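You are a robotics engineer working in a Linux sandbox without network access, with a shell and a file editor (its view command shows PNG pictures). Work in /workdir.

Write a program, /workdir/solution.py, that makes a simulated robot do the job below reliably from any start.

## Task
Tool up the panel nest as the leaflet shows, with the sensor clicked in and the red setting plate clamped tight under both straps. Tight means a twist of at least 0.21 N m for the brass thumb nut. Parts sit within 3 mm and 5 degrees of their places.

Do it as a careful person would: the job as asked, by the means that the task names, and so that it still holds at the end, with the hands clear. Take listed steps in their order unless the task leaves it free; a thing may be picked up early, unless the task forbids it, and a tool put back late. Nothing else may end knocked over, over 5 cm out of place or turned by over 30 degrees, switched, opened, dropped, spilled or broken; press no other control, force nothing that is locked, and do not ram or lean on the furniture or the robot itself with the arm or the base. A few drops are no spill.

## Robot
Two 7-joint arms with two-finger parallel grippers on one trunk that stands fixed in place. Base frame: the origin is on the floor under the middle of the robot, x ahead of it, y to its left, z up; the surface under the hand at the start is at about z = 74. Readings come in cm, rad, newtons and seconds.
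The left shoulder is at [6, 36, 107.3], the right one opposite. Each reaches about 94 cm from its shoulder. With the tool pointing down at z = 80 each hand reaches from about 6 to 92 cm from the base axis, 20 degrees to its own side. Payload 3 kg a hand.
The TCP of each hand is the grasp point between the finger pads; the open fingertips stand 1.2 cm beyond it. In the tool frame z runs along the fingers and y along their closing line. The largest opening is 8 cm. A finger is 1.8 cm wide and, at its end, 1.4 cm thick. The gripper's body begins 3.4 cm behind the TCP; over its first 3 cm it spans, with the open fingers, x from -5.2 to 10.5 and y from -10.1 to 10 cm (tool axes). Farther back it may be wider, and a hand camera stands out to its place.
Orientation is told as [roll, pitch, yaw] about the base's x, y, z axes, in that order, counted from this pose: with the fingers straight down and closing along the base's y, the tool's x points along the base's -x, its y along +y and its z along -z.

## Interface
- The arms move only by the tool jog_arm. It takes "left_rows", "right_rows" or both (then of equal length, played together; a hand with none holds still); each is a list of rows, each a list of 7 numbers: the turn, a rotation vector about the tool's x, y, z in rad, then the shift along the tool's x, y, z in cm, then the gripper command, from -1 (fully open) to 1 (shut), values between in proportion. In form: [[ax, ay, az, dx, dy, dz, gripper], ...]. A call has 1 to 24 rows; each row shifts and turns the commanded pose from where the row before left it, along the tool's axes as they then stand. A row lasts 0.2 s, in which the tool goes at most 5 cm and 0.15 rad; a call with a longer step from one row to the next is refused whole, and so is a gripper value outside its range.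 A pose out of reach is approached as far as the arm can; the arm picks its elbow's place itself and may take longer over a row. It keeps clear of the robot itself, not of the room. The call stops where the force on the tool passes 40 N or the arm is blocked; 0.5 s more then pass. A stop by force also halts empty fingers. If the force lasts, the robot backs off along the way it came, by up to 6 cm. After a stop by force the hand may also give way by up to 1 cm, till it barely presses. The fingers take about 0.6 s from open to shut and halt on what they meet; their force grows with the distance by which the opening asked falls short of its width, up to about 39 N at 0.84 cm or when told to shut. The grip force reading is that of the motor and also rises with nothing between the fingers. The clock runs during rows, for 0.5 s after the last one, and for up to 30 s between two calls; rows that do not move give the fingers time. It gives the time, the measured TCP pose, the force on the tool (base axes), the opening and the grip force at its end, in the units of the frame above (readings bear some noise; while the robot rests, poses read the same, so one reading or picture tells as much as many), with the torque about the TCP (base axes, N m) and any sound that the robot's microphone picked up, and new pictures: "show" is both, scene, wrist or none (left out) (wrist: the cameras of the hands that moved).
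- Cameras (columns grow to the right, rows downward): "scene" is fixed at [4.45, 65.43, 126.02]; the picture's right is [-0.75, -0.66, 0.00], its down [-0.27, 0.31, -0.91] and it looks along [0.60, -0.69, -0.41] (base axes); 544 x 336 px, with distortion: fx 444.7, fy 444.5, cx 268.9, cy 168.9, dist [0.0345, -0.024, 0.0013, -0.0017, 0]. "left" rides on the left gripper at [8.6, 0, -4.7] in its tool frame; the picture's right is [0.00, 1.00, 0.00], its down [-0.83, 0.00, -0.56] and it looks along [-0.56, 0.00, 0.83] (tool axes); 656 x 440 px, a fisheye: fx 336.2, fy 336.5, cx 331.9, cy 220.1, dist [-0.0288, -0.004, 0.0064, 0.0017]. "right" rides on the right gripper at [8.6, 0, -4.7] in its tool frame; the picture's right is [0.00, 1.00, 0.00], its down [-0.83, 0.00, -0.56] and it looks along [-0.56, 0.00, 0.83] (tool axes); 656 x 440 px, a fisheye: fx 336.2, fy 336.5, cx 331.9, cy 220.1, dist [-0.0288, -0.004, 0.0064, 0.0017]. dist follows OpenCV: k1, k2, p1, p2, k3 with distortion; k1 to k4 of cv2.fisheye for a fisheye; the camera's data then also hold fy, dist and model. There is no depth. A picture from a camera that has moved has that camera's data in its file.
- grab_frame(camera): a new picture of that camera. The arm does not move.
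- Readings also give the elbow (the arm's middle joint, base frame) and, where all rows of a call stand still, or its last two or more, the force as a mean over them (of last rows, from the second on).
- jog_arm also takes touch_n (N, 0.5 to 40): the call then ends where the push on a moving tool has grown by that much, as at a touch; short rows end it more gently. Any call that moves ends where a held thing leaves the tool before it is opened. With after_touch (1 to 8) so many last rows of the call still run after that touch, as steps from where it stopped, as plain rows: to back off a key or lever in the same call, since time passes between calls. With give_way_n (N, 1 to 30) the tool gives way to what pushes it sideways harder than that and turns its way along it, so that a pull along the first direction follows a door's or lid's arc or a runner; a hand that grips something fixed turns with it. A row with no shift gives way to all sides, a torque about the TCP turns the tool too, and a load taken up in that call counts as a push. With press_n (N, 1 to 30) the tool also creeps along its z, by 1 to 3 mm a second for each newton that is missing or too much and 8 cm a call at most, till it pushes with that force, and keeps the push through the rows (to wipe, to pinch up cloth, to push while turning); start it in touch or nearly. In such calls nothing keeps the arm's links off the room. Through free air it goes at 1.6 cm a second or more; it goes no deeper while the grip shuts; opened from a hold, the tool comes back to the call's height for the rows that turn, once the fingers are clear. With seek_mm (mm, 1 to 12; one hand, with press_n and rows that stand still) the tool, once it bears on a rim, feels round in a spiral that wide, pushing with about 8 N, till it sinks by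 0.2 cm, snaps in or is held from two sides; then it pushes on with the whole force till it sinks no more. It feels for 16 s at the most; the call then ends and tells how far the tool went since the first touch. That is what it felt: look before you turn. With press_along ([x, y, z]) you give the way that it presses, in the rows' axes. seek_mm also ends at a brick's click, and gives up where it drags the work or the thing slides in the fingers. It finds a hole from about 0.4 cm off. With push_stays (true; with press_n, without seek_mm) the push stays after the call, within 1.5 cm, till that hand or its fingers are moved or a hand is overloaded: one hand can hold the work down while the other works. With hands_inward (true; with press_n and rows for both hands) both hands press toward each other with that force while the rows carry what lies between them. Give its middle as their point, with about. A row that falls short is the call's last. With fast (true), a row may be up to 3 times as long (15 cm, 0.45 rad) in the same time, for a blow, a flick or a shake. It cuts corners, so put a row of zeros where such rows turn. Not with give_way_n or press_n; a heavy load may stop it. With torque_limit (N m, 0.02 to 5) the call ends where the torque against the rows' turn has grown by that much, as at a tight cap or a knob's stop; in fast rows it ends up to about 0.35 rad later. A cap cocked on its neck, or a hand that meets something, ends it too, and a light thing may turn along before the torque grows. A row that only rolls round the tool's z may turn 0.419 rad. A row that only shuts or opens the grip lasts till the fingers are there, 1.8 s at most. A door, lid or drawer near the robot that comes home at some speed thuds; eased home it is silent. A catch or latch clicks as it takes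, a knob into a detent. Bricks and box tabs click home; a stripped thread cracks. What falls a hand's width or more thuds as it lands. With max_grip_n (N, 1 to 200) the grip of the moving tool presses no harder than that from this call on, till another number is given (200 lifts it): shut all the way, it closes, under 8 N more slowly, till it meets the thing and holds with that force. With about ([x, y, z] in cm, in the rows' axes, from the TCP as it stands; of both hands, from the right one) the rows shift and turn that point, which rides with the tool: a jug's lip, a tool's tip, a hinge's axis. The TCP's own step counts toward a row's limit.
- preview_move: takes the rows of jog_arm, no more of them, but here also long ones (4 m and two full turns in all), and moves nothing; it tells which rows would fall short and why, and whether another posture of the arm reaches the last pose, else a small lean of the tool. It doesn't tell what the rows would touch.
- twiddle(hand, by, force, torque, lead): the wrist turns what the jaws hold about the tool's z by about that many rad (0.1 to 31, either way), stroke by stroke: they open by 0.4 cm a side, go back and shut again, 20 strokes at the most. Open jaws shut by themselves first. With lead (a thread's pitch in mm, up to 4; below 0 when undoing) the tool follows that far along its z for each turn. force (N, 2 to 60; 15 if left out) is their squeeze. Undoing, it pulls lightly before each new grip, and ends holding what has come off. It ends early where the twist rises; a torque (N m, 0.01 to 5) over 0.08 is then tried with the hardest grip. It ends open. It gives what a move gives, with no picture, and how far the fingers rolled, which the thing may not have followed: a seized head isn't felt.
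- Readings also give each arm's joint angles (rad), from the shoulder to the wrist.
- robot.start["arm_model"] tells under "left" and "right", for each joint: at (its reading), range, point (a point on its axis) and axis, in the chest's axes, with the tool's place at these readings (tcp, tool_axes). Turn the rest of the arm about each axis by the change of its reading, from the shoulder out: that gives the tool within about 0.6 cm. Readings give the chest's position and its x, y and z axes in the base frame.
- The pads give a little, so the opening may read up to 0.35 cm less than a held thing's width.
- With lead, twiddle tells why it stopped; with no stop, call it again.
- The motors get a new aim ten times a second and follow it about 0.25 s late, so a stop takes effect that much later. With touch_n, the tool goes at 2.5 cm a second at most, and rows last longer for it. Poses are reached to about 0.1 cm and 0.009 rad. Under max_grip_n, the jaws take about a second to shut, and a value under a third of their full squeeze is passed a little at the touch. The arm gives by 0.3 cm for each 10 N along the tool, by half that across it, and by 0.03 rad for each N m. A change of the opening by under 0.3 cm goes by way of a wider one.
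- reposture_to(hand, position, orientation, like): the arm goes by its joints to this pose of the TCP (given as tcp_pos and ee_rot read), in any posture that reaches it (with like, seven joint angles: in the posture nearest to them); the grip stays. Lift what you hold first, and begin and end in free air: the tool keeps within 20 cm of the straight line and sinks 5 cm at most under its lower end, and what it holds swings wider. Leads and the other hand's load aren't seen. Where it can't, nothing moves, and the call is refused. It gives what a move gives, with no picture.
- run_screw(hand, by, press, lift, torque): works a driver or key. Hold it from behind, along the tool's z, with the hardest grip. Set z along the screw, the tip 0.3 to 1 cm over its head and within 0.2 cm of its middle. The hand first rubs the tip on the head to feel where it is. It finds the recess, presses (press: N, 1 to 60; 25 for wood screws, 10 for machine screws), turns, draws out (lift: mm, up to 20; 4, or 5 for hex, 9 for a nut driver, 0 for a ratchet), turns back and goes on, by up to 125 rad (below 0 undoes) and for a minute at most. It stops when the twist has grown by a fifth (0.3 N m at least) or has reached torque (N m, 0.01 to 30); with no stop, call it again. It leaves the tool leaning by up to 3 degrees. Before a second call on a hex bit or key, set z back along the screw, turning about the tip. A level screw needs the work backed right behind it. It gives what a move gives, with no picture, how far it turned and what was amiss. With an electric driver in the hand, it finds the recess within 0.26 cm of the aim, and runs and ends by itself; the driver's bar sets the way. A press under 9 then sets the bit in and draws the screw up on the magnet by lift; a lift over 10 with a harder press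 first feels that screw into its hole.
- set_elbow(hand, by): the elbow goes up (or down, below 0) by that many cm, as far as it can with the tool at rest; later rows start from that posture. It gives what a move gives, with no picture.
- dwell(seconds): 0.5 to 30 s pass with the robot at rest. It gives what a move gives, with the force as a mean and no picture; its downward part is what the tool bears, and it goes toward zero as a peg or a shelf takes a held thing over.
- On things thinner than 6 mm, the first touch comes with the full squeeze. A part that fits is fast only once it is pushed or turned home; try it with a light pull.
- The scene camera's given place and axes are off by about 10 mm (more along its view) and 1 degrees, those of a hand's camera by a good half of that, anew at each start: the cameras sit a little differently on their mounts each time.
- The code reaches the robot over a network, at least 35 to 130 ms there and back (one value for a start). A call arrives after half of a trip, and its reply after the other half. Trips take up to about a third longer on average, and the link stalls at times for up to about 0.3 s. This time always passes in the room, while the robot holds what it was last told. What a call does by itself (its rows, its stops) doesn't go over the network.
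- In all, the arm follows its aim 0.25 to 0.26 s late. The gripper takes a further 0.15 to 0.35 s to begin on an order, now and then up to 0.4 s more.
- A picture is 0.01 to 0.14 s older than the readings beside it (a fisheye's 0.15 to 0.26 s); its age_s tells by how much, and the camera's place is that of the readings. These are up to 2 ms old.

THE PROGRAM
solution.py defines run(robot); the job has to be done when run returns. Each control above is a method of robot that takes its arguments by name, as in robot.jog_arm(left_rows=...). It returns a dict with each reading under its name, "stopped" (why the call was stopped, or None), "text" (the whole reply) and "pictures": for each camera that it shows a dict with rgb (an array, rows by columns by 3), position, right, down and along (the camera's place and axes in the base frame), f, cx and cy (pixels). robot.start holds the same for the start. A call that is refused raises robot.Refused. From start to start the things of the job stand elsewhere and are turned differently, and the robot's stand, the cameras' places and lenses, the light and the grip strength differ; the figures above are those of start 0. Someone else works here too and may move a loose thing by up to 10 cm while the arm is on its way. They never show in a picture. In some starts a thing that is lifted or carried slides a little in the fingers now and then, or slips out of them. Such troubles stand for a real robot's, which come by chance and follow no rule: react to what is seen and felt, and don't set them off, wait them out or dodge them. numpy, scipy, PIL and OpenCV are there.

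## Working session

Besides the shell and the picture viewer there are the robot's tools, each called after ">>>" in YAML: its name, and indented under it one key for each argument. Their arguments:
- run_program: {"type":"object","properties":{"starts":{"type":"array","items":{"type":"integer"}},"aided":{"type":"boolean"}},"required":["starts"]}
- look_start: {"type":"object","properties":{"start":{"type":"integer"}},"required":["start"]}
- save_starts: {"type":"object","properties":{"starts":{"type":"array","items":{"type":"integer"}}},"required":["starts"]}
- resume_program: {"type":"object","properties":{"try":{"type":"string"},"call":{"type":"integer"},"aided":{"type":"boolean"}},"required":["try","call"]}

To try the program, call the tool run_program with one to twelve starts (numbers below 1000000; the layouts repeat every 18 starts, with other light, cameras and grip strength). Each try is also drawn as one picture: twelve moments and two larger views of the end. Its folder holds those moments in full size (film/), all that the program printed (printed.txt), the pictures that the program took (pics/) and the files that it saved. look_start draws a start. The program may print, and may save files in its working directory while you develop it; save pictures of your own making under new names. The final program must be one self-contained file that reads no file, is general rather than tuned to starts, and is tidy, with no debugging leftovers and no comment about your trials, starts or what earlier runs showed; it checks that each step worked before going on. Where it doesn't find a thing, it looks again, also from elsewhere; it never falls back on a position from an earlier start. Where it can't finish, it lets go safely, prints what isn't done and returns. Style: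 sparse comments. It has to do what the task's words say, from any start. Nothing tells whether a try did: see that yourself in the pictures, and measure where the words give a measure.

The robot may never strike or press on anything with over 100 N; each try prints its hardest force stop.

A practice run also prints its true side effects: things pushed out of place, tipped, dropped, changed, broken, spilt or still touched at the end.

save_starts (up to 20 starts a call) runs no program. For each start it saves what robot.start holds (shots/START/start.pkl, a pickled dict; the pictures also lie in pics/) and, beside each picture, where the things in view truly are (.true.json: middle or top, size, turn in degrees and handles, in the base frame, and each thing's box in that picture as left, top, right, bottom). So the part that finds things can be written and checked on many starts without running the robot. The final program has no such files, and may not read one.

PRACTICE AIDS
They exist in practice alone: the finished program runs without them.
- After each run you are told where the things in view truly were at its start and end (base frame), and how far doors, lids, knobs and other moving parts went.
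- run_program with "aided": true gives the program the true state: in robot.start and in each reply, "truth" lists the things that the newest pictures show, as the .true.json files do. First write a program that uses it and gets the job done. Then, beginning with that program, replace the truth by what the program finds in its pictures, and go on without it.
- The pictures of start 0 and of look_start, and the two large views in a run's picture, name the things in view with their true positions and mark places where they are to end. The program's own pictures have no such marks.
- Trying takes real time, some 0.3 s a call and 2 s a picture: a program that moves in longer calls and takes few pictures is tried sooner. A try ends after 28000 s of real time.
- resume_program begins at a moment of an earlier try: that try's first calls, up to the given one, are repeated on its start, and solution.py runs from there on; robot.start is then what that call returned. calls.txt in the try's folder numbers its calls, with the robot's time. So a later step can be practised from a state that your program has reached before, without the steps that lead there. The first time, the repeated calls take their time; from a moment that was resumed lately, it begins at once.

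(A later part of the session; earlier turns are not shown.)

```bash
cd /workdir && sed -n 1,560p solution.py
```

```text
"""Tools up the panel nest: sensor, shoes, locators, setting plate, risers, straps, thumb nuts.

Lengths are in cm, angles in rad, poses are 4 x 4 matrices in the base frame.
"""
from contextlib import suppress
from dataclasses import dataclass, field
from functools import cached_property, lru_cache
from itertools import product

import cv2
import numpy as np
from scipy import ndimage
from scipy.optimize import least_squares
from scipy.spatial import ConvexHull
from scipy.spatial.transform import Rotation

PI = np.pi
X, Y, Z = np.eye(3)
DOWN = np.diag([-1.0, 1.0, -1.0])


class Trouble(Exception):
    """A step did not work out."""


class NoWay(Trouble):
    """A move cannot be made."""


class Lost(Trouble):
    """A part is not where it should be."""

    def __init__(self, message, where):
        super().__init__(message)
        self.where = where


# ---------------------------------------------------------------- geometry

def norm(v):
    return np.sqrt(np.einsum("...i,...i", v, v))


def cross(a, b):
    return a[..., [1, 2, 0]] * b[..., [2, 0, 1]] - a[..., [2, 0, 1]] * b[..., [1, 2, 0]]


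def unit(v):
    v = np.asarray(v, float)
    return v / (norm(v)[..., None] + 1e-12)


def turn(vector):
    return cv2.Rodrigues(np.asarray(vector, float))[0]


def turn_of(R):
    return Rotation.from_matrix(R[:3, :3]).as_rotvec()


def angle(a, b):
    return np.arccos(np.clip(unit(a) @ unit(b), -1, 1))


def swing(a, b):
    """The shortest rotation vector that takes direction a to direction b."""
    axis = cross(a, b)
    if norm(axis) < 1e-7:
        axis = cross(a, X if abs(a[0]) < 0.9 else Y)
    return unit(axis) * angle(a, b)


def wrap(a):
    return (a + PI) % (2 * PI) - PI


def pose(R=None, p=(0, 0, 0)):
    T = np.eye(4)
    if R is not None:
        T[:3, :3] = R[:3, :3]
    T[:3, 3] = p
    return T


def inv(T):
    return pose(T[:3, :3].T, -T[:3, 3] @ T[:3, :3])


def apply(T, points):
    return np.asarray(points, float) @ T[:3, :3].T + T[:3, 3]


def shifted(T, by):
    return pose(T, T[:3, 3] + by)


def turned(T, vector, about):
    R = turn(vector)
    return pose(R, about - R @ about) @ T


def glide(direction):
    return np.r_[direction, 0, 0, 0]


def heading(T):
    return np.arctan2(T[1, 0], T[0, 0])


def circle(radius, z, at=(0, 0), n=40):
    a = np.arange(n) * 2 * PI / n
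    return np.c_[at[0] + radius * np.cos(a), at[1] + radius * np.sin(a), np.full(n, z)]


class Solid:
    """A convex body. `tinted` says that it shows the colour by which its part is found."""

    def __init__(self, corners, tinted=True):
        self.corners, self.tinted = np.asarray(corners, float), tinted
        self.hull = ConvexHull(self.corners)
        self.planes = np.unique(self.hull.equations.round(5), axis=0)
        self.middle = (self.corners.min(0) + self.corners.max(0)) / 2
        self.radius = norm(self.corners - self.middle).max()

    def distance(self, points):
        return (points @ self.planes[:, :3].T + self.planes[:, 3]).max(-1)

    def entry(self, eye, rays):
        """The multiple of each ray at which it enters the body; infinite where it passes by."""
        rate = rays @ self.planes[:, :3].T
        at = -(self.planes[:, :3] @ eye + self.planes[:, 3]) / np.where(abs(rate) < 1e-9, 1e-9, rate)
        enter = np.where(rate <= -1e-9, at, 0).max(-1)
        return np.where(enter < np.where(rate > -1e-9, at, np.inf).min(-1), enter, np.inf)

    def edges(self, spacing):
        """Rows of: a point on an edge, the edge's direction, the normals of its two faces."""
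        faces, normals = self.hull.simplices, self.hull.equations[:, :3]
        rows = []
        for i, neighbours in enumerate(self.hull.neighbors):
            for k, j in enumerate(neighbours):
                if i < j and normals[i] @ normals[j] < 0.9999:
                    a, b = self.corners[np.delete(faces[i], k)]
                    n = max(1, int(norm(b - a) / spacing))
                    rows += [(a + (b - a) * (m + 0.5) / n, unit(b - a), normals[i], normals[j]) for m in range(n)]
        return np.array(rows)

    def skin(self, spacing):
        points = [self.corners]
        for a, b, c in self.corners[self.hull.simplices]:
            n = int(2 * max(norm(a - b), norm(b - c), norm(c - a)) / spacing) + 1
            points.append([a + ((b - a) * i + (c - a) * j) / n for i in range(n + 1) for j in range(n + 1 - i)])
        points = np.vstack(points)
        thinned = points[np.unique((points / spacing).round(), axis=0, return_index=True)[1]]
        return np.vstack([thinned, self.edges(spacing)[:, 0]])


def box(xs, ys, zs, tinted=True):
    return Solid(list(product(xs, ys, zs)), tinted)


def rod(radius, z0, z1, at=(0, 0), bevel=0.0, tinted=True):
    rings = {(radius - bevel, z0), (radius, z0 + bevel), (radius, z1 - bevel), (radius - bevel, z1)}
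    return Solid(np.vstack([circle(r, z, at, 36 if radius > 0.6 else 16) for r, z in sorted(rings)]), tinted)


TINTED, PLAIN, RIM = range(3)
FAINT, LIKELY, SURE = 0.32, 0.45, 0.62  # shares of a contour that the pictures confirm


@dataclass(eq=False)
class Kind:
    """A sort of thing. Its frame has z up and its origin on the face on which it is seated."""
    name: str
    colour: str
    solids: list
    rests: list = field(default_factory=lambda: [-Z])  # which way is down when it lies loose
    rims: list = field(default_factory=list)  # circles that show on its faces: radius, z, facing
    round: bool = False
    spacing: float = 0.15

    def __post_init__(self):
        edges = [solid.edges(self.spacing) for solid in self.solids]
        self.edges = np.vstack(edges)
        self.sorts = np.concatenate([np.full(len(e), TINTED if s.tinted else PLAIN)
                                     for e, s in zip(edges, self.solids)])
        self.corners = np.vstack([solid.corners for solid in self.solids])
        self.low, self.high = self.corners.min(0), self.corners.max(0)
        self.middle = np.mean([solid.middle for solid in self.solids if solid.tinted], 0)
        self.radius = norm(self.corners - self.middle).max()

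    @cached_property
    def skin(self):
        return np.vstack([solid.skin(min(1.0, 2.5 * self.spacing)) for solid in self.solids])

    @cached_property
    def slices(self):
        """Patches of the surface, small enough to stay convex in a fisheye picture."""
        patches = []
        for points in (solid.skin(0.8) for solid in self.solids):
            for cell in np.unique((points / 6).round(), axis=0):
                patches.append(points[abs(points - 6 * cell).max(1) < 4])
        return patches

    def distance(self, points):
        return np.min([solid.distance(points) for solid in self.solids], 0)

    def entry(self, eye, rays):
        return np.min([solid.entry(eye, rays) for solid in self.solids], 0)

    def outline(self, eye):
        """The contour seen from `eye`: its points, their outward directions and their sorts."""
        points, along, first, second = self.edges.transpose(1, 0, 2)
        sight = points - eye
        grazed = ((first * sight).sum(1) < 0) != ((second * sight).sum(1) < 0)
        out = unit(cross(along[grazed], sight[grazed]))
        out *= np.sign((out * (first + second)[grazed]).sum(1))[:, None]
        points, sorts = points[grazed], self.sorts[grazed]
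        for radius, z, facing in self.rims:
            if facing * unit(eye - z * Z)[2] > 0.3:
                points = np.vstack([points, circle(radius, z + 0.01 * facing, n=20)])
                out, sorts = np.vstack([out, circle(1, 0, n=20)]), np.r_[sorts, [RIM] * 20]
        shown = np.ones(len(points), bool)
        for solid in self.solids:
            entry = solid.entry(eye, points + 0.03 * out - eye)
            alike = sorts == (TINTED if solid.tinted else PLAIN)
            shown &= np.where(alike, np.isinf(entry), entry > 1)
        return points[shown], out[shown], sorts[shown]

    def resting(self, R, over, level):
        """Its pose with orientation R, its middle above `over` and its lowest point on `level`."""
        p = np.r_[over[:2] - (R @ self.middle)[:2], level - (self.corners @ R[2]).min()]
        return pose(R, p)


@dataclass(eq=False)
class Thing:
    kind: Kind
    T: np.ndarray
    score: float = 1.0

    @cached_property
    def middle(self):
        return apply(self.T, self.kind.middle)

    @property
    def tilt(self):
        return angle(self.T[:3, 2], Z)

    @property
    def lowest(self):
        return apply(self.T, self.kind.corners)[:, 2].min()

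    def gap(self, points, horizon=2.0):
        near = apply(inv(self.T), points)
        near = near[((near > self.kind.low - horizon) & (near < self.kind.high + horizon)).all(-1)]
        return self.kind.distance(near).min() if len(near) else horizon

    def entry(self, eye, rays):
        return self.kind.entry(apply(inv(self.T), eye), rays @ self.T[:3, :3])

    def same_as(self, other):
        return self.kind is other.kind and norm(self.middle - other.middle) < self.kind.radius

    def fills(self, place):
        """Whether it is seen in that place; a nut may also be farther down its stud."""
        off = self.middle - place.middle
        if self.kind is NUT and -1 < off[2] < 0:
            off[2] = 0
        most_twist = 0.05 if self.kind is STRAP else 0.085
        return self.score > FAINT and norm(off) < 0.27 and self.twist_from(place.T) < most_twist

    def at_height(self, z):
        return Thing(self.kind, pose(self.T, (*self.T[:2, 3], z)))

    def twist_from(self, T):
        return angle(T[:3, 2], self.T[:3, 2]) if self.kind.round else norm(turn_of(inv(T) @ self.T))


def in_line(things, eye, point, radius=0.0):
    aside = norm(cross(np.reshape([thing.middle for thing in things], (-1, 3)) - eye, unit(point - eye)))
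    return [thing for thing, distance in zip(things, aside) if distance < thing.kind.radius + radius]


# ---------------------------------------------------------------- the parts and the nest

LEG = np.array([(x, y, z) for x, z in ((0.02, 0.02), (1.18, 0.02), (1.18, 1.98), (0.37, 1.98), (0.02, 1.7))
                for y in (-1.78, 1.18)])
DOWELS = (0.6, -1.1), (-1.1, 0.6)

SENSOR = Kind("sensor", "yellow", [rod(0.8, 0, 1.0, bevel=0.06), rod(0.5, -1.0, 0, bevel=0.08, tinted=False)],
              [-Z, Z, X], [(0.44, 1.0, 1)], round=True)
SHOE = Kind("lifter shoe", "pale", [rod(0.85, 0, 1.2, bevel=0.08), rod(0.4, -1.1, 0, bevel=0.08, tinted=False)],
            [-Z, Z, X], [(0.8, 1.2, 1)], round=True)
LOCATOR = Kind("corner locator", "blue",
               [Solid(LEG), Solid(LEG[:, [1, 0, 2]])] + [rod(0.28, -1.0, 0, at, 0.08, False) for at in DOWELS],
               [unit([0.332, 0.332, -0.883]), X, Y, -X, -Y, unit([-1, -1, 0]), Z, -Z])
PLATE = Kind("setting plate", "red", [box((-4.5, 4.5), (-6, 6), (0, 0.8)), rod(0.6, 0.8, 1.6, tinted=False),
                                      rod(1.26, 1.6, 3.22, bevel=0.2, tinted=False)], spacing=0.3)
RISER = Kind("clamp riser", "pale", [rod(0.98, 2.05, 2.1), rod(1.0, 0, 2.02, tinted=False)],
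             [-Z, X], [(0.5, 2.1, 1), (0.5, 0, -1)], round=True)
STRAP = Kind("strap clamp", "orange", [box((-1.39, 4.59), (-1, 1), (0.02, 0.97))],
             [-Z, Y], [(0.46, 0.98, 1), (0.46, 0, -1)], spacing=0.2)
NUT = Kind("thumb nut", "yellow", [rod(1.4, 0.6, 1.8, bevel=0.1), rod(0.75, 0, 0.6)],
           [-Z, Z, X, unit([1, 0, -1])], [(0.45, 1.8, 1), (0.45, 0, -1)], round=True)
KINDS = SENSOR, SHOE, LOCATOR, PLATE, RISER, STRAP, NUT

NEST_HEIGHT, STUD_AT, STUD_TOP = 2.0, 9.5, 4.6
NEST_HOLES = np.array([(0, 0, 0)] + [(a * x, b * y, 0) for x, y in ((2.0, 3.4), (3.43, 6.62), (5.12, 4.93))
                                     for a, b in product((1, -1), repeat=2)])
NEST = Kind("nest", "dark", [box((-7.5, 7.5), (-12, 12), (-NEST_HEIGHT, 0))], spacing=2)
SCREW = Kind("screw", "pale", [rod(0.5, 0, 0.35)])
STUD = Kind("stud", "pale", [rod(0.4, 0, STUD_TOP)])
RACKS = Kind("racks", "pale", [box((-3.95, -1.05), (16.4, 40.5), (-NEST_HEIGHT, -0.5)),
                               box((3.6, 8.5), (15.8, 41.1), (-NEST_HEIGHT, -0.5))], spacing=2)
LEAFLET = Kind("leaflet", "pale",
               [Solid([(x, y, z) for x, z in side for y in (-half, half)]) for half, side in
                ((21.6, ((-0.3, 0), (14.5, 27.2), (0.6, 0))), (21.6, ((0.6, 0), (13, 22.5), (20, 0))))], spacing=1)


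def fingers(opening):
    """Both fingers in the tool's frame: pad, shank and root of each."""
    sections = (((0.87, 0, 1.45, 1.2), (0.87, 0, 1.5, -0.52)),
                ((0.9, 0.95, 1.5, -0.52), (1.05, 1.75, 2.65, -2.3)),
                ((1.05, 1.1, 2.65, -2.3), (1.05, 1.1, 2.65, -3.4)))
    return [Solid([(s * x, side * (opening / 2 + y), z) for x, inner, outer, z in section
                   for s in (-1, 1) for y in (inner, outer)]) for side in (-1, 1) for section in sections]


# ---------------------------------------------------------------- cameras

CAMERA_MOUNT = pose(np.array([[0, -0.8271, -0.562], [1, 0, 0], [0, -0.562, 0.8271]]), (8.6, 0, -4.7))


class View:
    """A picture of a hand's fisheye camera, with the hand's pose at that moment."""

    def __init__(self, arm, picture):
        self.arm, self.tool, self.opening = arm, arm.T, arm.opening
        self.rgb = np.ascontiguousarray(picture["rgb"], np.uint8)
        self.focal = np.array([picture["f"], picture.get("fy", picture["f"])])
        self.middle = np.array([picture["cx"], picture["cy"]])
        self.lens = np.r_[np.asarray(picture["dist"], float)[3::-1], 1.0]
        self.fixtures, self.tints, self.tellings = [], {}, {}
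        self.leeway = 0.0  # how much an edge counts that lacks the part's colour

    @property
    def T(self):
        return self.tool @ self.arm.mount

    @property
    def eye(self):
        return self.T[:3, 3]

    @cached_property
    def image(self):
        return balanced(self.rgb)

    @cached_property
    def free(self):
        """1 where neither the hand itself nor the lens's rim hides the room."""
        rows, columns = np.indices(self.rgb.shape[:2])
        mask = (np.hypot(columns - self.middle[0], rows - self.middle[1]) < 0.53 * self.rgb.shape[1]).astype(np.uint8)
        mask[[0, -1]] = mask[:, [0, -1]] = 0
        for solid in fingers(self.opening):
            self.blank(mask, apply(self.tool, solid.corners))
        return cv2.erode(mask, np.ones((5, 5))).astype(np.float32)

    def blank(self, mask, points):
        points = points[unit(points - self.eye) @ self.T[:3, 2] > 0.2]
        if len(points) > 2:
            cv2.fillConvexPoly(mask, cv2.convexHull(self.project(points).round().astype(np.int32)), 0)

    def tint(self, colour):
        if colour not in self.tints:
            self.tints[colour] = tint_map(self.image, colour)
        return self.tints[colour]

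    def telling(self, colour):
        """1 where that colour would mean a part, 0 where a fixture or the hand may show it."""
        pale = colour == "pale"
        if pale not in self.tellings:
            mask = np.ones(self.rgb.shape[:2], np.uint8)
            for fixture in self.fixtures:
                if fixture.kind is LEAFLET or pale and fixture.kind.colour == "pale":
                    for piece in fixture.kind.slices:
                        self.blank(mask, apply(fixture.T, piece))
            self.tellings[pale] = cv2.erode(mask, np.ones((5, 5))) * self.free
        return self.tellings[pale]

    def project(self, points):
        q = apply(inv(self.T), points)
        r = np.hypot(q[..., 0], q[..., 1]) + 1e-12
        t = np.minimum(np.arctan2(r, q[..., 2]), 1.6)
        return q[..., :2] * (t * np.polyval(self.lens, t * t) / r)[..., None] * self.focal + self.middle


def sample(image, pixels, method=cv2.INTER_LINEAR):
    pixels = np.asarray(pixels, np.float32)
    if not pixels.size:
        return np.zeros(pixels.shape[:-1] + image.shape[2:])
    if pixels.ndim == 2:
        return sample(image, pixels[None], method)[0]
    return cv2.remap(image, pixels[..., 0], pixels[..., 1], method)


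def peak_offset(before, top, after):
    return np.clip(0.5 * (before - after) / np.minimum(before - 2 * top + after, -1e-9), -1, 1)


def find_rings(view, middle, span, step):
    """Middles of the bright rings that lie on the level of `middle`, within `span` of it."""
    ticks = np.arange(-span, span, step)
    grid = np.stack([*np.meshgrid(ticks, ticks, indexing="ij"), np.zeros((len(ticks),) * 2)], -1) + middle
    grey = sample(view.rgb, view.project(grid), cv2.INTER_CUBIC).mean(-1).astype(np.float32)
    n = int(round(1.1 / step))
    r = np.hypot(*np.mgrid[-n:n + 1, -n:n + 1]) * step
    match = np.max([cv2.matchTemplate(grey, np.exp(-((r - r0) / 0.13) ** 2).astype(np.float32),
                                      cv2.TM_CCOEFF_NORMED) for r0 in (0.45, 0.55, 0.67)], 0)
    contrast = (ndimage.maximum_filter(grey, 2 * n) - ndimage.uniform_filter(grey, 2 * n))[n:-n, n:-n]
    tops = (match == ndimage.maximum_filter(match, n)) & (match > 0.6) & (contrast > 15)
    i, j = np.nonzero(tops[1:-1, 1:-1])
    i, j = i + 1, j + 1
    rings = grid[i + n, j + n]
    rings[:, 0] += step * peak_offset(match[i - 1, j], match[i, j], match[i + 1, j])
    rings[:, 1] += step * peak_offset(match[i, j - 1], match[i, j], match[i, j + 1])
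    return rings


def match_holes(rings, facing=0.0):
    """Pairs rings with the nest's holes: (hole numbers, their rings, the nest's pose), or None."""
    seen = rings[:, 0] + 1j * rings[:, 1]
    holes = NEST_HOLES[:, 0] + 1j * NEST_HOLES[:, 1]
    best = None
    for middle, other, hole in product(seen, seen, holes[1:5]):
        factor = (other - middle) / hole
        if abs(abs(factor) - 1) > 0.15 or abs(wrap(np.angle(factor) - facing)) > PI / 2:
            continue
        gaps = abs(middle + factor * holes[:, None] - seen)
        found = np.nonzero(gaps.min(1) < 0.35)[0]
        score = len(found) - gaps.min(1)[found].mean()
        if len(found) >= 9 and (best is None or score > best[0]):
            T = pose(turn(Z * np.angle(factor)), (middle.real, middle.imag, rings[0, 2]))
            best = score, found, rings[gaps.argmin(1)[found]], T
    return best and best[1:]


def calibrate(views, arms, nest):
    """Fits the nest's pose and both cameras' mounts to the holes; gives the pose."""
    sightings = []
    for view in views:
        match = match_holes(find_rings(view, nest[:3, 3], 11, 0.06), heading(nest))
        if match:
            sightings.append((view, NEST_HOLES[match[0]], view.project(match[1])))
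    if not sightings:
        raise Trouble("the nest's holes were not seen")

    def unpack(x):
        for arm, e in zip(arms, x[4:].reshape(-1, 6)):
            arm.mount = CAMERA_MOUNT @ pose(turn(e[3:] / 50), e[:3])
        return pose(turn(Z * x[3]), x[:3])

    def misses(x):
        T = unpack(x)
        return np.concatenate([(view.project(apply(T, holes)) - pixels).ravel()
                               for view, holes, pixels in sightings] + [2 * x[4:]])

    first = np.r_[nest[:3, 3], heading(nest), np.zeros(6 * len(arms))]
    fit = least_squares(misses, first, loss="soft_l1", f_scale=0.3)
    return unpack(fit.x)


# ---------------------------------------------------------------- finding things in pictures

LEVEL_MOVES = np.eye(6)[[0, 1, 5]]


def ramp(value, zero, one):
    return np.clip((value - zero) / (one - zero), 0, 1)


def balanced(rgb):
    """The picture with its colours scaled so that the bench mat always looks the same."""
    rgb = cv2.GaussianBlur(rgb.astype(np.float32), (0, 0), 0.6) + 1
    r, g, b = rgb[::4, ::4].reshape(-1, 3).T
    mat = (g > 1.18 * r) & (b > 1.1 * r) & (b < 1.3 * g) & (g > 40)
    seen = np.median(np.c_[r, g, b][mat], 0) if mat.sum() > 200 else np.array([85, 118, 118])
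    return rgb * (np.array([0.72, 1, 1]) / seen).astype(np.float32)


def tint_map(image, colour):
    r, g, b = image.transpose(2, 0, 1)
    if colour == "blue":
        return ramp(b / g, 1.25, 1.6) * ramp(b - r, 0.12, 0.25)
    if colour == "pale":
        return ramp(r / g, 0.8, 0.9) * ramp(np.minimum(r, b), 0.62, 0.85) * ramp(abs(r / b - 1), 0.45, 0.3)
    warm = ramp(b / np.maximum(r, g), 0.7, 0.5) * ramp(np.maximum(r, g) - b, 0.08, 0.18)
    hue = (g - b) / np.maximum(r - b, 0.01)
    if colour == "red":
        return warm * ramp(hue, 0.25, 0.15)
    if colour == "orange":
        return warm * ramp(hue, 0.2, 0.3) * ramp(hue, 0.66, 0.6)
    return np.maximum(warm, ramp(np.minimum(r, g) - b, 0.35, 0.6)) * ramp(hue, 0.56, 0.62)


def contour(thing, view, others):
    """The unhidden contour of a thing in a view: points, sorts, pixels, pixel normals."""
    points, out, sorts = thing.kind.outline(apply(inv(thing.T), view.eye))
    points, out = apply(thing.T, points), out @ thing.T[:3, :3].T
    pixels = view.project(points)
    shown = sample(view.free, pixels, cv2.INTER_NEAREST) > 0
    for other in in_line(others, view.eye, thing.middle, thing.kind.radius):
        shown &= other.entry(view.eye, points - view.eye) > 0.97
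    points, out, sorts, pixels = points[shown], out[shown], sorts[shown], pixels[shown]
    along = np.where((sorts == RIM)[:, None], cross(out, thing.T[:3, 2]), unit(cross(out, points - view.eye)))
    normals = unit(view.project(points + 0.01 * along) - pixels)[:, ::-1] * (1, -1)
    normals *= np.sign((normals * (view.project(points + 0.01 * out) - pixels)).sum(1))[:, None]
    return points, sorts, pixels, normals


def seek_edges(thing, view, others, reach):
    """Looks across the contour, `reach` cm to either side, for the picture's edges.

    Gives the contour's points, each one's pixel shift per cm of motion, the edge's offset in pixels,
    its strength, and how much the picture could tell there.
    """
    points, sorts, pixels, normals = contour(thing, view, others)
    if not len(points):
        return np.zeros((0, 3)), np.zeros((0, 3)), *np.zeros((3, 0))
    width = max(2.0, reach * view.focal[0] / norm(thing.middle - view.eye))
    steps = np.arange(-int(width) - 3, int(width) + 4.0)
    line = pixels[:, None] + normals[:, None] * steps[:, None]
    colour = thing.kind.colour
    rgb, tint, telling = sample(view.image, line), sample(view.tint(colour), line), sample(view.telling(colour), line)
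    slope = norm(rgb[:, 3:-1] - rgb[:, 1:-3])
    fitting = np.where((sorts == TINTED)[:, None], tint[:, :-4] * (1 - tint[:, 4:] * (0.5 + 0.5 * telling[:, 4:])), 1)
    crest = (slope[:, 1:-1] >= slope[:, :-2]) & (slope[:, 1:-1] > slope[:, 2:])
    strength = (slope / (slope + 0.1) * (slope > 0.06) * np.clip(1.6 * fitting, view.leeway, 1))[:, 1:-1] * crest
    n, best = np.arange(len(points)), (strength * np.exp(-0.5 * (steps[3:-3] / width) ** 2)).argmax(1)
    offsets = steps[3:-3][best] + peak_offset(slope[n, best], slope[n, best + 1], slope[n, best + 2])
    rates = ((view.project(points[:, None] + 0.01 * np.eye(3)) - pixels[:, None]) * normals[:, None]).sum(-1) / 0.01
    worth = np.choose(sorts, [0.3 + 0.7 * telling[:, len(steps) // 2 + 2], 0.5, 0.7])
    return points, rates, offsets, strength[n, best], worth


def refine(thing, views, others, reaches=(0.4, 0.3, 0.2, 0.15, 0.1, 0.1, 0.07), freedoms=None):
    """Moves the thing's model onto the edges in the views. `freedoms` are the allowed twists about its middle."""
    freedoms = np.eye(6) if freedoms is None else np.asarray(freedoms)
    thing = Thing(thing.kind, thing.T, 0.0)
    for reach in reaches:
        found = [seek_edges(thing, view, others, reach) for view in views]
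        points, rates, offsets, strength, worth = map(np.concatenate, zip(*found))
        if (strength * worth).sum() < 5:
            return thing
        J = np.c_[rates, cross(points - thing.middle, rates)] @ freedoms.T
        scale = np.maximum(0.5, 0.3 * reach * norm(rates))
        step = np.zeros(len(freedoms))
        for loosening in (3, 1.5, 1):
            weights = strength ** 2 * worth / (1 + ((offsets - J @ step) / (loosening * scale)) ** 2)
            step = np.linalg.solve((J.T * weights) @ J + 40 * np.eye(len(step)), (J.T * weights) @ offsets)
        twist = step @ freedoms
```

```bash
cd /workdir && sed -n 560,1130p solution.py
```

```text
        twist = step @ freedoms
        thing = Thing(thing.kind, shifted(turned(thing.T, twist[3:], thing.middle), twist[:3]), 0.0)
    return Thing(thing.kind, thing.T, agreement(thing, views, others))


def agreement(thing, views, others):
    """The share of the thing's contour that the views confirm."""
    found = [seek_edges(thing, view, others, 0.07) for view in views]
    _, rates, offsets, strength, worth = map(np.concatenate, zip(*found))
    near = np.exp(-0.5 * (offsets / np.maximum(0.9, 0.05 * norm(rates))) ** 2)
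    return (near * ramp(strength, 0.1, 0.55) * worth).sum() / (worth.sum() + 3)


def resting_poses(kind, over, level, leaning):
    slants = [turn(Z * a * PI / 4) @ turn(Y * b * PI / 6) @ Z
              for a, b in product(range(1 if kind.round else 8), range(1, 6))]
    for down in slants if leaning else kind.rests:
        R = turn(swing(down, -Z))
        yaws = [0] if kind.round and abs(down[2]) > 0.99 else np.arange(24) * PI / 12
        for yaw in yaws:
            yield kind.resting(turn(Z * yaw) @ R, over, level)


def slide_to_colour(thing, views, others):
    span = 0.35 * thing.kind.radius + 0.2
    shifts = np.array([(x, y, 0) for x, y in product(np.linspace(-span, span, 9), repeat=2)])
    total, count = np.zeros(len(shifts)), 10
    for view in views:
        _, sorts, pixels, normals = contour(thing, view, others)
        if not (sorts == TINTED).any():
            continue
        gap = normals[sorts == TINTED] * max(1.5, 0.2 * span * view.focal[0] / norm(thing.middle - view.eye))
        pixels = pixels[sorts == TINTED] + (view.project(thing.middle + shifts) - view.project(thing.middle))[:, None]
        tint, telling = view.tint(thing.kind.colour), view.telling(thing.kind.colour)
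        total += ((sample(tint, pixels - gap) - sample(tint, pixels + gap)) * sample(telling, pixels + gap)).sum(1)
        count += len(gap)
    return Thing(thing.kind, shifted(thing.T, shifts[total.argmax()]), total.max() / count)


def recognise(kinds, spot, level, views, others, leaning=False):
    """The part of one of the kinds, lying flat or leaning, that best explains what is seen at the spot."""
    fits = []
    for kind in kinds:
        guesses = sorted((slide_to_colour(Thing(kind, T), views[:3], others)
                          for T in resting_poses(kind, spot, level, leaning)), key=lambda guess: -guess.score)
        kept = []
        for guess in guesses:
            if guess.score > max(0.12, 0.6 * guesses[0].score) and len(kept) < 7 and \
                    all(guess.twist_from(other.T) > 0.7 for other in kept):
                kept.append(guess)
        fits += [refine(guess, views, others, np.array([4, 3, 2, 1.5, 1, 1, 0.7]) * max(0.1, 0.03 * kind.radius))
                 for guess in kept]
    return max((settled(fit, level, views, others) for fit in fits), key=lambda fit: fit.score, default=None)


def settled(fit, level, views, others):
    """The fit laid exactly as such a part rests on the level, where the views allow that."""
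    down = min(apply(pose(fit.T), fit.kind.rests), key=lambda d: d[2])
    if angle(down, -Z) < 0.25:
        flat = Thing(fit.kind, turned(fit.T, swing(down, -Z), fit.middle))
        flat = refine(flat, views, others, (0.15, 0.1, 0.07), np.eye(6)[[0, 1, 2, 5]])
        if flat.score > fit.score - 0.08 and abs(flat.lowest - level) < 0.3:
            laid = Thing(fit.kind, shifted(flat.T, Z * (level - flat.lowest)))
            return Thing(fit.kind, refine(laid, views, others, (0.2, 0.15), LEVEL_MOVES).T, flat.score)
    return Thing(fit.kind, fit.T, fit.score - 0.06 - 0.5 * max(0, level - 0.2 - fit.lowest))


# ---------------------------------------------------------------- what is known of the bench

class Bench:
    """The fixtures, the parts that lie loose, those that are in their places, and the places to fill next."""

    def __init__(self, nest):
        self.nest, self.level = nest, nest[2, 3] - NEST_HEIGHT
        self.studs = [Thing(STUD, nest @ pose(p=side * STUD_AT * Y)) for side in (1, -1)]
        self.bases = [Thing(NEST, nest), Thing(RACKS, nest)]
        self.fixtures = self.bases + self.studs + [Thing(SCREW, nest @ pose(p=at))
                                                   for at in product((-6.5, 6.5), (-11, 11), (0,))]
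        self.loose, self.placed, self.wanted = [], [], []
        self.due = list(KINDS)

    def things(self, but=()):
        return [thing for thing in self.fixtures + self.placed + self.loose if thing not in but]

    def gap(self, points, but=(), horizon=2.0):
        points = points.reshape(-1, 3)
        low, high = points.min(0) - horizon, points.max(0) + horizon
        near = [thing for thing in self.things(but)
                if norm(np.clip(thing.middle, low, high) - thing.middle) < thing.kind.radius]
        return min([horizon, points[:, 2].min() - self.level] + [thing.gap(points, horizon) for thing in near])

    def ground(self, points, but=()):
        points = np.asarray(points, float)
        heights = np.full(points.shape[:-1], self.level)
        for base in self.bases + [thing for thing in self.things(but) if thing.kind is PLATE]:
            local = apply(inv(base.T), points)[..., :2]
            for solid in (solid for solid in base.kind.solids if solid.tinted):
                over = ((local > solid.corners.min(0)[:2]) & (local < solid.corners.max(0)[:2])).all(-1)
                heights = np.where(over, apply(base.T, solid.corners)[:, 2].max(), heights)
        return heights

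    def covered(self, thing):
        return any(other.entry(thing.middle, Z) < np.inf for other in self.placed + self.loose if other is not thing)

    def free_spot(self, side, radius):
        spots = np.array(list(product(np.arange(44, 72, 3), side * np.arange(-6, 46, 3), [self.level + 0.5])))
        room = np.min([thing.kind.distance(apply(inv(thing.T), spots)) for thing in self.things()], 0) - radius
        return spots[np.argmax(np.minimum(room, 8) - 0.05 * norm(spots - (50, 20 * side, self.level)))]

    def find_leaflet(self, views):
        """Matches the lower border of the leaflet's face, somewhere behind the nest."""
        border = [(y * Y, -X) for y in np.linspace(-20, 20, 9)]
        border += [(h * unit([14.5, 0, 26.5]) + side * 21 * Y, side * Y) for h in (1, 3, 5, 7) for side in (1, -1)]
        best = self.nest @ pose(p=(24, 0, -NEST_HEIGHT))
        for step, counts in ((1.2, (10, 20, 8)), (0.4, (4, 4, 4))):
            poses = np.array([best @ pose(turn(Z * yaw / 22), (x, y, 0))
                              for x, y, yaw in product(*(step * np.arange(-n, n + 1) for n in counts))])
            pairs = [(point - step * out, point + step * out) for point, out in border]
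            points = np.einsum("nij,mkj->knmi", poses[:, :3, :3], pairs) + poses[:, None, :3, 3]
            votes = 0
            for view in views:
                inner, outer = view.project(points)
                seen = sample(view.free, inner) * sample(view.free, outer)
                votes = votes + ((sample(view.tint("pale"), inner) - sample(view.tint("pale"), outer)) * seen).sum(1)
            if votes.max() < 8:
                raise Trouble("the leaflet was not seen")
            best = poses[votes.argmax()]
        self.fixtures.append(Thing(LEAFLET, best))

    def sees(self, view, point, but=()):
        return sample(view.free, view.project(point[None]))[0] > 0.5 and all(
            thing.entry(view.eye, point - view.eye) > 0.98 for thing in in_line(self.things(but), view.eye, point))

    def best_views(self, views, point, but=()):
        near = sorted((view for view in views if self.sees(view, point, but)), key=lambda v: norm(v.eye - point))
        return [view for view in near[:4] if norm(view.eye - point) < 65]

    def spots(self, views, around, spans):
        """Places near `around` at which the views agree on a part's colour: (kinds, cells), the largest first."""
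        step = 0.4
        xs, ys = (np.arange(c - span, c + span, step) for c, span in zip(around, spans))
        floor = np.stack([*np.meshgrid(xs, ys, indexing="ij"), np.zeros((len(xs), len(ys)))], -1)
        floor[..., 2] = self.ground(floor)
        grid = floor[:, :, None] + np.outer((0.6, 1.3, 2.05), Z)
        pixels = [view.project(grid).reshape(len(xs), -1, 2).astype(np.float32) for view in views]
        nearness = [ramp(norm(grid - view.eye), 75, 20) for view in views]
        for (view, near), base in product(zip(views, nearness), self.bases):
            beside = norm(grid - base.middle) < base.kind.radius + 4
            near[beside] *= base.entry(view.eye, grid[beside] - view.eye) > 1
        nearness = [near.reshape(len(xs), -1) for near in nearness]
        found = []
        for colour in sorted({kind.colour for kind in self.due}):
            kinds = [kind for kind in self.due if kind.colour == colour]
            size = max(kind.radius for kind in kinds)
            weights = [sample(view.telling(colour), p) * near for view, p, near in zip(views, pixels, nearness)]
            votes = sum(sample(view.tint(colour), p) * w for view, p, w in zip(views, pixels, weights))
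            filled = (votes > 0.66 * sum(weights)) & (sum(weights) > 0.75)
            labels, _ = ndimage.label(filled.reshape(grid.shape[:3]), np.ones((3, 3, 3)))
            for n, window in enumerate(ndimage.find_objects(labels), 1):
                cells = grid[window][labels[window] == n]
                if len(cells) >= 2 * size ** 2 and np.ptp(cells, axis=0).max() < 5 * size:
                    found.append((kinds, cells))
        return sorted(found, key=lambda spot: -len(spot[1]))

    def identify(self, kinds, spot, views):
        scene = spot, self.ground(spot), views, self.things()
        fit = recognise(kinds, *scene) if len(views) > 1 else None
        if fit and FAINT < fit.score < SURE and norm(views[1].eye - spot) < 25:
            fit = max(fit, recognise([fit.kind], *scene, leaning=True) or fit, key=lambda fit: fit.score)
        if fit and fit.score > LIKELY and self.gap(apply(fit.T, np.outer((0.6, 1), fit.kind.middle))) > 0:
            return fit

    def at_place(self, place, views):
        """The part as it sits in or over that place, as far as the views show one."""
        kind, others = place.kind, [thing for thing in self.things() if not thing.same_as(place)]
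        freedoms = [glide(Z)] + [np.r_[cross(Z, place.middle - place.T[:3, 3]), Z]] * (kind is STRAP)
        fit = max((refine(place, views, others, (0.2, 0.15, 0.1, 0.07), moves) for moves in (freedoms, LEVEL_MOVES)),
                  key=lambda fit: fit.score - norm(fit.middle - place.middle))
        if fit.score < SURE:
            heights = [0, 0.4, 0.8] + [-0.4, -0.8] * (kind is NUT)
            for height, yaw in product(heights, np.arange(24 if kind is STRAP else 1) * PI / 12):
                guess = Thing(kind, place.T @ pose(turn(Z * yaw), Z * height))
                guess = refine(guess, views, others, freedoms=freedoms if len(views) < 2 or yaw else None)
                fit = guess if guess.score > fit.score + 0.15 else fit
        return fit

    def check_place(self, place, views):
        """Notes whether the place is filled, or a part is stuck on its way there."""
        fit = self.at_place(place, views)
        if fit.score > LIKELY or fit.fills(place):
            self.loose = [thing for thing in self.loose if not thing.same_as(fit)]
            if fit.fills(place):
                self.wanted.remove(place)
                self.placed.append(place)
            elif len(views) > 1:
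                self.loose.append(fit)

    def update(self, views, around, spans):
        for view in views:
            view.fixtures = self.fixtures
        for place in [place for place in self.wanted if (abs(place.middle - around)[:2] < spans).all()]:
            self.check_place(place, views)
        for thing in [thing for thing in self.loose if (abs(thing.middle - around)[:2] < spans).all()]:
            chosen = self.best_views(views, thing.middle, [thing])
            if len(chosen) >= 2:
                self.loose.remove(thing)
                fit = refine(thing, chosen, self.things())
                fit = settled(fit, self.ground(fit.middle), chosen, self.things())
                if fit.score > max(SURE, thing.score - 0.1):
                    self.loose.append(fit)
        for kinds, cells in self.spots(views, around, spans):
            for _ in range(3):
                whole = len(cells)
                for thing in self.placed + self.loose:
                    cells = cells[thing.kind.distance(apply(inv(thing.T), cells)) > 0.45]
                if len(cells) < max(4, 0.15 * whole):
                    break
                spot = cells.mean(0)
                fit = self.identify(kinds, spot, self.best_views(views, spot))
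                if fit:
                    self.loose.append(fit)
                else:
                    axis = np.linalg.svd(cells - spot, full_matrices=False)[2][0]
                    cells = cells[(cells - spot) @ axis > (0 if np.ptp((cells - spot) @ axis) > 3 else np.inf)]


# ---------------------------------------------------------------- the arms

HAND = Kind("hand", "pale", [
    Solid([(a * x, b * y, z) for x, y, z in ((2.0, 10.2, -3.4), (2.2, 10.4, -10), (3.1, 3.2, -7.5), (3.2, 3.2, -11.5))
           for a, b in product((1, -1), repeat=2)]),
    box((-5.2, -2.9), (-1.55, 1.55), (-8, -4.4)),
    Solid([(x, y, z) for x, z in ((7.4, -6.1), (9.3, -4.7), (11, -7), (9.2, -8.5), (3, -9.5)) for y in (-1.4, 1.4)]),
    rod(4.6, -22, -11.5), box((-3, 3), (0, 9), (-17, -11.5))], spacing=0.4)


@lru_cache(200)
def jaws(opening):
    return Kind("jaws", "dark", fingers(opening))


def tool_pose(p, yaw=0.0, pitch=0.0):
    return pose(turn(Z * yaw) @ turn(Y * pitch) @ DOWN, p)


def viewpoint(target, distance, yaw, pitch, sight):
    T = tool_pose((0, 0, 0), yaw, pitch)
    return shifted(T, target - apply(T @ CAMERA_MOUNT, unit([*sight, 1]) * distance))


def lean_of(T):
    return swing(-Z, T[:3, 2])


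def yaw_of(T):
    return heading(turn(-lean_of(T)) @ T[:3, :3] @ DOWN)


def way(A, B, step, laps=0, eased=False):
    """Poses from A on to B; with laps = 1 the hand turns the long way round."""
    spin = wrap(yaw_of(B) - yaw_of(A))
    spin -= laps * np.copysign(2 * PI, spin)
    lean, yaw, sway, shift = lean_of(A), yaw_of(A), lean_of(B) - lean_of(A), B[:3, 3] - A[:3, 3]
    length = max(norm(shift) / step, (abs(spin) + norm(sway)) / 0.145)
    steps = [0.4, *np.ones(int(max(0, length - 0.45))), 0.6, 0.3, 0.15] if eased else np.ones(int(length) + 1)
    return [pose(turn(lean + f * sway) @ turn(Z * (yaw + f * spin)) @ DOWN, A[:3, 3] + f * shift)
            for f in np.cumsum(steps) / sum(steps)]


class Arm:
    def __init__(self, robot, side):
        self.robot, self.side = robot, side
        self.outward = 1 if side == "left" else -1
        model = robot.start["arm_model"][side]
        chest = pose(np.array(robot.start["chest axes"], float).T, robot.start["chest position"])
        self.zero, self.limits = np.array(model["at"]), np.array(model["range"])
        self.pivots, self.axes = apply(chest, model["point"]), unit(np.array(model["axis"]) @ chest[:3, :3].T)
        self.zero_tool = chest @ pose(np.array(model["tool_axes"], float).T, model["tcp"])
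        self.rest = tool_pose((42, 50 * self.outward, 102), 0, 0.2)
        self.mount, self.grip = CAMERA_MOUNT, -1.0
        self.held = None  # the part in the fingers, posed in the tool's frame
        self.partner, self.heard = None, ""
        self.read(robot.start)

    def read(self, reply):
        def get(name):
            return np.array(reply[f"{self.side}_{name}"], float)
        self.T = pose(Rotation.from_euler("xyz", get("ee_rot")).as_matrix() @ DOWN, get("tcp_pos"))
        self.force, self.moment, self.joints = get("force"), get("moment"), get("joint angles")
        self.opening = float(get("opening"))

    @property
    def load(self):
        return Thing(self.held.kind, self.T @ self.held.T)

    @property
    def resting(self):
        return norm((self.T - self.rest)[:3, 3]) < 3

    def chain(self, joints):
        """The tool's pose, and each joint's pivot and axis."""
        R, p, pivots, axes = np.eye(3), np.zeros(3), [], []
        for pivot, axis, change in zip(self.pivots, self.axes, joints - self.zero):
            pivots.append(R @ pivot + p)
            axes.append(R @ axis)
            R = R @ turn(axis * change)
            p = pivots[-1] - R @ pivot
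        return pose(R, p) @ self.zero_tool, np.array(pivots), np.array(axes)

    def follow(self, joints, poses):
        """The joint angles with which the arm passes through the poses, or None where it cannot."""
        passed = []
        for T in poses:
            for _ in range(10):
                now, pivots, axes = self.chain(joints)
                miss = np.r_[(T[:3, 3] - now[:3, 3]) / 40, cv2.Rodrigues(T[:3, :3] @ now[:3, :3].T)[0].ravel()]
                if norm(miss) < 0.01:
                    break
                J = np.hstack([cross(axes, now[:3, 3] - pivots) / 40, axes]).T
                joints = joints + J.T @ np.linalg.solve(J @ J.T + 0.002 * np.eye(6), miss)
            else:
                return None
            passed.append(joints)
        return np.array(passed)

    def slack(self, joints):
        """How far the joints stay from their stops, and the elbow from being stretched."""
        return min((joints - self.limits[:, 0]).min(), (self.limits[:, 1] - joints).min(), joints[..., 3].min() - 0.55)

    def posture(self, T):
        """The joint angles for a pose, coming from the arm's first posture, or None."""
        unspun = pose(turn(lean_of(T)) @ DOWN, T[:3, 3])
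        passed = self.follow(self.zero, way(self.zero_tool, unspun, 5)[::-3][::-1])
        if passed is None:
            return None
        joints, middle = passed[-1].copy(), self.limits[6].mean()
        joints[6] = middle + wrap(joints[6] + yaw_of(T) * np.sign(self.axes[6, 2]) - middle)
        return joints if self.slack(joints) > 0.12 else None

    def bulk(self, joints):
        """Middles of balls of about 6 cm radius: seven that fill the links, four that fill the hand."""
        T, pivots, _ = self.chain(joints)
        return np.vstack([np.linspace(pivots[3], pivots[4], 5),
                          apply(T, [(0, 0, -23), (0, 0, -17), (0, -7, -7), (0, 7, -7), (0, 0, -4), (7, 0, -8)])])

    def order(self, control, **arguments):
        try:
            reply = getattr(self.robot, control)(**arguments)
        except self.robot.Refused as refusal:
            raise NoWay(refusal) from None
        self.read(reply)
        self.partner.read(reply)
        self.heard += str(reply.get("heard", ""))
        for arm in (self, self.partner):
            if arm.held and arm.opening < 0.3:
                part, arm.held = arm.load, None
                raise Lost(f"the {part.kind.name} slipped out of the fingers", part.middle)
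        return reply

    def jog(self, rows, **options):
        rows = [[*map(float, row), self.grip] for row in rows]
        reply = self.order("jog_arm", **{self.side + "_rows": rows}, **options)
        if reply["stopped"] and not options.keys() & {"touch_n", "press_n", "torque_limit"}:
            raise Trouble(reply["stopped"])
        return reply

    def wait(self, rows=2, **options):
        return self.jog(np.zeros((rows, 6)), **options)

    def move(self, T, step=4.8, laps=0, **options):
        """Goes straight to the pose; tells whether a touch ended the move before that."""
        poses = [self.T] + way(self.T, T, step, laps, eased=step > 2)
        rows = [np.r_[turn_of(D), D[:3, 3]] for D in (inv(a) @ b for a, b in zip(poses, poses[1:]))]
        for first in range(0, len(rows), 24):
            if self.jog(rows[first:first + 24], **options)["stopped"]:
                return True
        if norm(self.T[:3, 3] - T[:3, 3]) > 1.5 or norm(turn_of(inv(self.T) @ T)) > 0.1:
            raise Trouble(f"the {self.side} arm fell short of its aim")
        return False

    def settle(self, T):
        for _ in range(3):
            if norm(self.T[:3, 3] - T[:3, 3]) > 0.12 or norm(turn_of(inv(self.T) @ T)) > 0.015:
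                if self.move(T, 0.4, touch_n=5):
                    raise Trouble(f"the {self.side} hand touched something")

    def unwind(self):
        """Goes by the joints to the resting pose, in the arm's plainest posture."""
        self.order("reposture_to", hand=self.side, position=self.rest[:3, 3].tolist(),
                   orientation=Rotation.from_matrix(self.rest[:3, :3] @ DOWN).as_euler("xyz").tolist(),
                   like=self.posture(self.rest).tolist())

    def press(self, force, **options):
        return self.wait(5, press_n=force, press_along=(-self.T[2, :3]).tolist(), **options)

    def set_opening(self, opening):
        self.grip = float(np.clip(1 - opening / 4, -1, 1))
        for _ in range(3):
            before = self.opening
            self.wait(3)
            if abs(self.opening - opening) < 0.15 or abs(self.opening - before) < 0.03:
                break

    def look(self):
        return View(self, self.wait(1, show="wrist")["pictures"][self.side])


# ---------------------------------------------------------------- ways to hold a part

def all_round(z, width, cost=0.0):
    return [((0, 0, z), across, width, cost) for across in circle(1, 0, n=24)[:12]]


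# the point between the pads, the closing direction, the width there, and how unwelcome the grip is
GRIPS = {
    SENSOR: all_round(0.5, 1.6) + all_round(-0.5, 1.0),
    SHOE: all_round(0.6, 1.7) + all_round(-0.55, 0.8),
    LOCATOR: [((-0.3, -0.3, 1), unit(X - Y), 4.2, 0.2), ((-0.3, 0.6, 1), X, 3.0, 0), ((0.6, -0.3, 1), Y, 3.0, 0),
              ((0.6, -1.25, 1), X, 1.2, 0), ((-1.25, 0.6, 1), Y, 1.2, 0), ((0.6, 0.6, 1), Z, 2.0, 0.1)],
    PLATE: all_round(2.4, 2.5),
    RISER: all_round(1.5, 2.0),
    STRAP: [((x, 0, 0.5), across, width, 0.2 * abs(x - 1.4)) for x in (-0.4, 0.5, 1.4, 2.5, 3.6)
            for across, width in ((Y, 2.0), (Z, 1.0))] + [((1.6, 0, 0.5), X, 6.0, 0.6)],
    NUT: all_round(1.2, 2.8),
}
PAD, PAD_SIZE, TIP_GAP = 0.34, 0.87, 0.18  # the pads' middle along the tool, their half size, room at their tips
OPENINGS = (1.2, 0.0), (0.6, 0.4)  # how much wider than a part the fingers open, and how unwelcome that is


@dataclass
class Grasp:
    T: np.ndarray  # the tool in the part's frame
    width: float
    opening: float
    skew: float = 0.0  # the angle by which the closing fingers right the part
    rough: bool = False

    def on(self, T):
        """The hand's pose for taking a part that has the pose T."""
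        return T @ self.T @ turned(pose(), self.skew * X, 0.7 * Z)


def pinches(thing):
    """Grips across a part from any side, whatever its shape: only good for moving it out of a tight spot."""
    middle = max(thing.kind.solids, key=lambda solid: solid.radius).middle if thing.kind.round else thing.kind.middle
    for across, aside in product(circle(1, 0, n=36)[:18] @ thing.T[:3, :3], (0, 0.5, -0.5)):
        reach = (thing.kind.corners - middle) @ across
        at = middle + across * (reach.min() + reach.max()) / 2 + aside * cross(across, thing.T[2, :3])
        if np.ptp(reach) < 6.8:
            yield at, across, round(np.ptp(reach), 1), 2 * abs(aside)


def grasps(thing, ground=None, rough=False):
    """(cost, grasp) for each way to take the part: from above where it lies on a ground, else by its top."""
    up = Z if ground is None else thing.T[2, :3]
    spin = turn(Z * np.arctan2(up[1], up[0])) if thing.kind.round and not rough else np.eye(3)
    for (at, across, width, cost), side in product(pinches(thing) if rough else GRIPS[thing.kind], (1, -1)):
        y = side * spin @ across
        if abs(y @ up) > 0.42:
            continue
        for pitch in np.arange(1 if ground is None else 32) * PI / 16:
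            z = turn(y * pitch) @ (-up if rough else -Z if abs(y[2]) < 0.5 else X)
            axes, lean = np.c_[cross(y, z), y, z], angle(z, -up)
            if lean > 1.05:
                continue
            free = at if rough else pad_above(np.array(at, float), axes, width, np.sign(at[2]) * Z, TIP_GAP)
            slope = np.arctan2(y @ up, -z @ up)
            for raised, skew in product((0, 0.3) if ground is None else (0, 0.5, 1.0, 1.4, 1.9),
                                        (0, slope / 2, slope) if abs(slope) > 0.15 else (0,)):
                floor = 0 if ground is None else ground + 0.1 - thing.T[2, 3]
                pad = pad_above(free, axes @ turn(skew * X), width, up, floor + TIP_GAP + raised)
                off_middle = abs((pad - at) @ axes).max()
                if off_middle < 0.9 and not (raised and np.allclose(pad, free)):
                    awkward = cost + 0.5 * lean + 0.3 * (abs(np.sin(2 * pitch)) + off_middle + raised) + 4 * abs(skew)
                    for more, dearer in OPENINGS:
                        opening = width + more + abs(skew)
                        yield awkward + dearer, Grasp(pose(axes, pad - PAD * z), width, opening, skew, rough)


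def pad_above(pad, axes, width, normal, height):
    """The pads' middle, moved in their own plane until the fingertips stay above a plane."""
    share = normal @ axes
    depth = abs(share) @ (PAD_SIZE, width / 2 + 2, PAD_SIZE)
    flat = normal - share[1] * axes[:, 1]
    return pad + max(0, height + depth - normal @ pad) * flat / max(0.25, flat @ flat)


def hands_apart(first, second):
    """How near a second hand gets to the first one's fingers and body while it comes to a part and the first leaves."""
    points = apply(second.T, np.vstack([jaws(second.width).skin, jaws(second.opening).skin, HAND.skin]))
    in_the_way = [Thing(kind, first.T) for kind in (jaws(first.width), jaws(first.width + 1.2), HAND)]
    gaps = np.full(3, np.inf)
    for distance, along in product((0, 0.7, 1.5, 2.5, 4, 6), (-second.T[:3, 2], first.T[:3, 2])):
        if gaps.min() > 0:
            gaps = np.minimum(gaps, [thing.gap(points + distance * along) for thing in in_the_way])
    return min(gaps[:2]), gaps[2]


def alike_poses(kind, T):
    count = 24 if kind.round else 2 if kind is PLATE else 1
    return [T @ pose(turn(Z * 2 * PI * n / count)) for n in range(count)]


def upward(T):
    """The steepest way up along which the fingers keep their distance from what is between them."""
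    return unit(Z - T[2, 1] * T[:3, 1])


def cheapest(options, surcharge):
    """Of (cost, item) pairs, the one whose cost with the item's surcharge is about the least."""
    best = np.inf, None
    for cost, item in sorted(options, key=lambda option: option[0]):
        if cost > best[0] - 0.15:
            break
        best = min(best, (cost + surcharge(item), item), key=lambda option: option[0])
    return best


# ---------------------------------------------------------------- moving and looking about the bench

BENCH_MIDDLE = np.array([62.0, 0.0, 74.0])


class Crew:
    def __init__(self, robot):
        self.arms = left, right = Arm(robot, "left"), Arm(robot, "right")
        left.partner, right.partner = right, left
        self.bench, self.surveyed = None, False

    def arms_for(self, point):
        return sorted(self.arms, key=lambda arm: 30 * arm.resting - arm.outward * point[1])

    def strain(self, arm, T, opening, room=0.0):
        """How awkward it is to bring the hand down to that pose; infinite where it cannot be done."""
        tips, gap = apply(T, jaws(round(opening, 1)).skin), self.bench.gap
        if gap(tips, horizon=0.2 + room) < 0.06 + room:
            return np.inf
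        body = gap(apply(T, HAND.skin), horizon=1.3 + room) - room
        if body < 0.3:
            return np.inf
        passing = gap(tips + np.outer((0.5, 1.4, 2.5), upward(T))[:, None], horizon=0.6)
        joints = arm.posture(T) if passing > 0.06 + min(room, 0) else None
        if joints is None or gap(arm.bulk(joints)[:7], horizon=7) < 6.5:
            return np.inf
        return ramp(passing, 0.5, 0.05) + 0.5 * ramp(body, 1.2, 0.3) + 0.6 * ramp(arm.slack(joints), 0.4, 0.12)

    def passable(self, arm, corners, laps):
        points = [HAND.skin, jaws(round(arm.opening, 1)).skin]
        points = np.vstack(points + ([apply(arm.held.T, arm.held.kind.skin)] if arm.held else []))
        beside = arm.partner.bulk(arm.partner.joints)
        joints = arm.joints
        apart = min(13, norm(arm.bulk(joints)[:, None] - beside).min() - 0.5)
        for A, B in zip([arm.T] + corners, corners):
            across, spin = norm((B - A)[:2, 3]), norm(turn_of(inv(A) @ B))
            clearance = 0.05 if across < 0.5 and spin < 0.05 else 1.0
            floor = self.bench.level + (4.0 if across > 5 else 0.0)
            for T in way(A, B, 1.6, laps * (spin > 0.05)):
                swept = apply(T, points)
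                if swept[:, 2].min() < floor or self.bench.gap(swept, horizon=1.1) < clearance:
                    return False
            passed = arm.follow(joints, way(A, B, 4.8, laps * (spin > 0.05)))
            if passed is None or arm.slack(passed) < min(0.05, arm.slack(arm.joints) - 0.02):
                return False
            for joints in passed:
                bulk = arm.bulk(joints)
                if norm(bulk[:, None] - beside).min() < apart or self.bench.gap(bulk[:7], horizon=7) < 6:
                    return False
        return True

    def try_routes(self, arm, T):
        """Goes to the pose, straight or else up, across and down; tells whether a way was free."""
```

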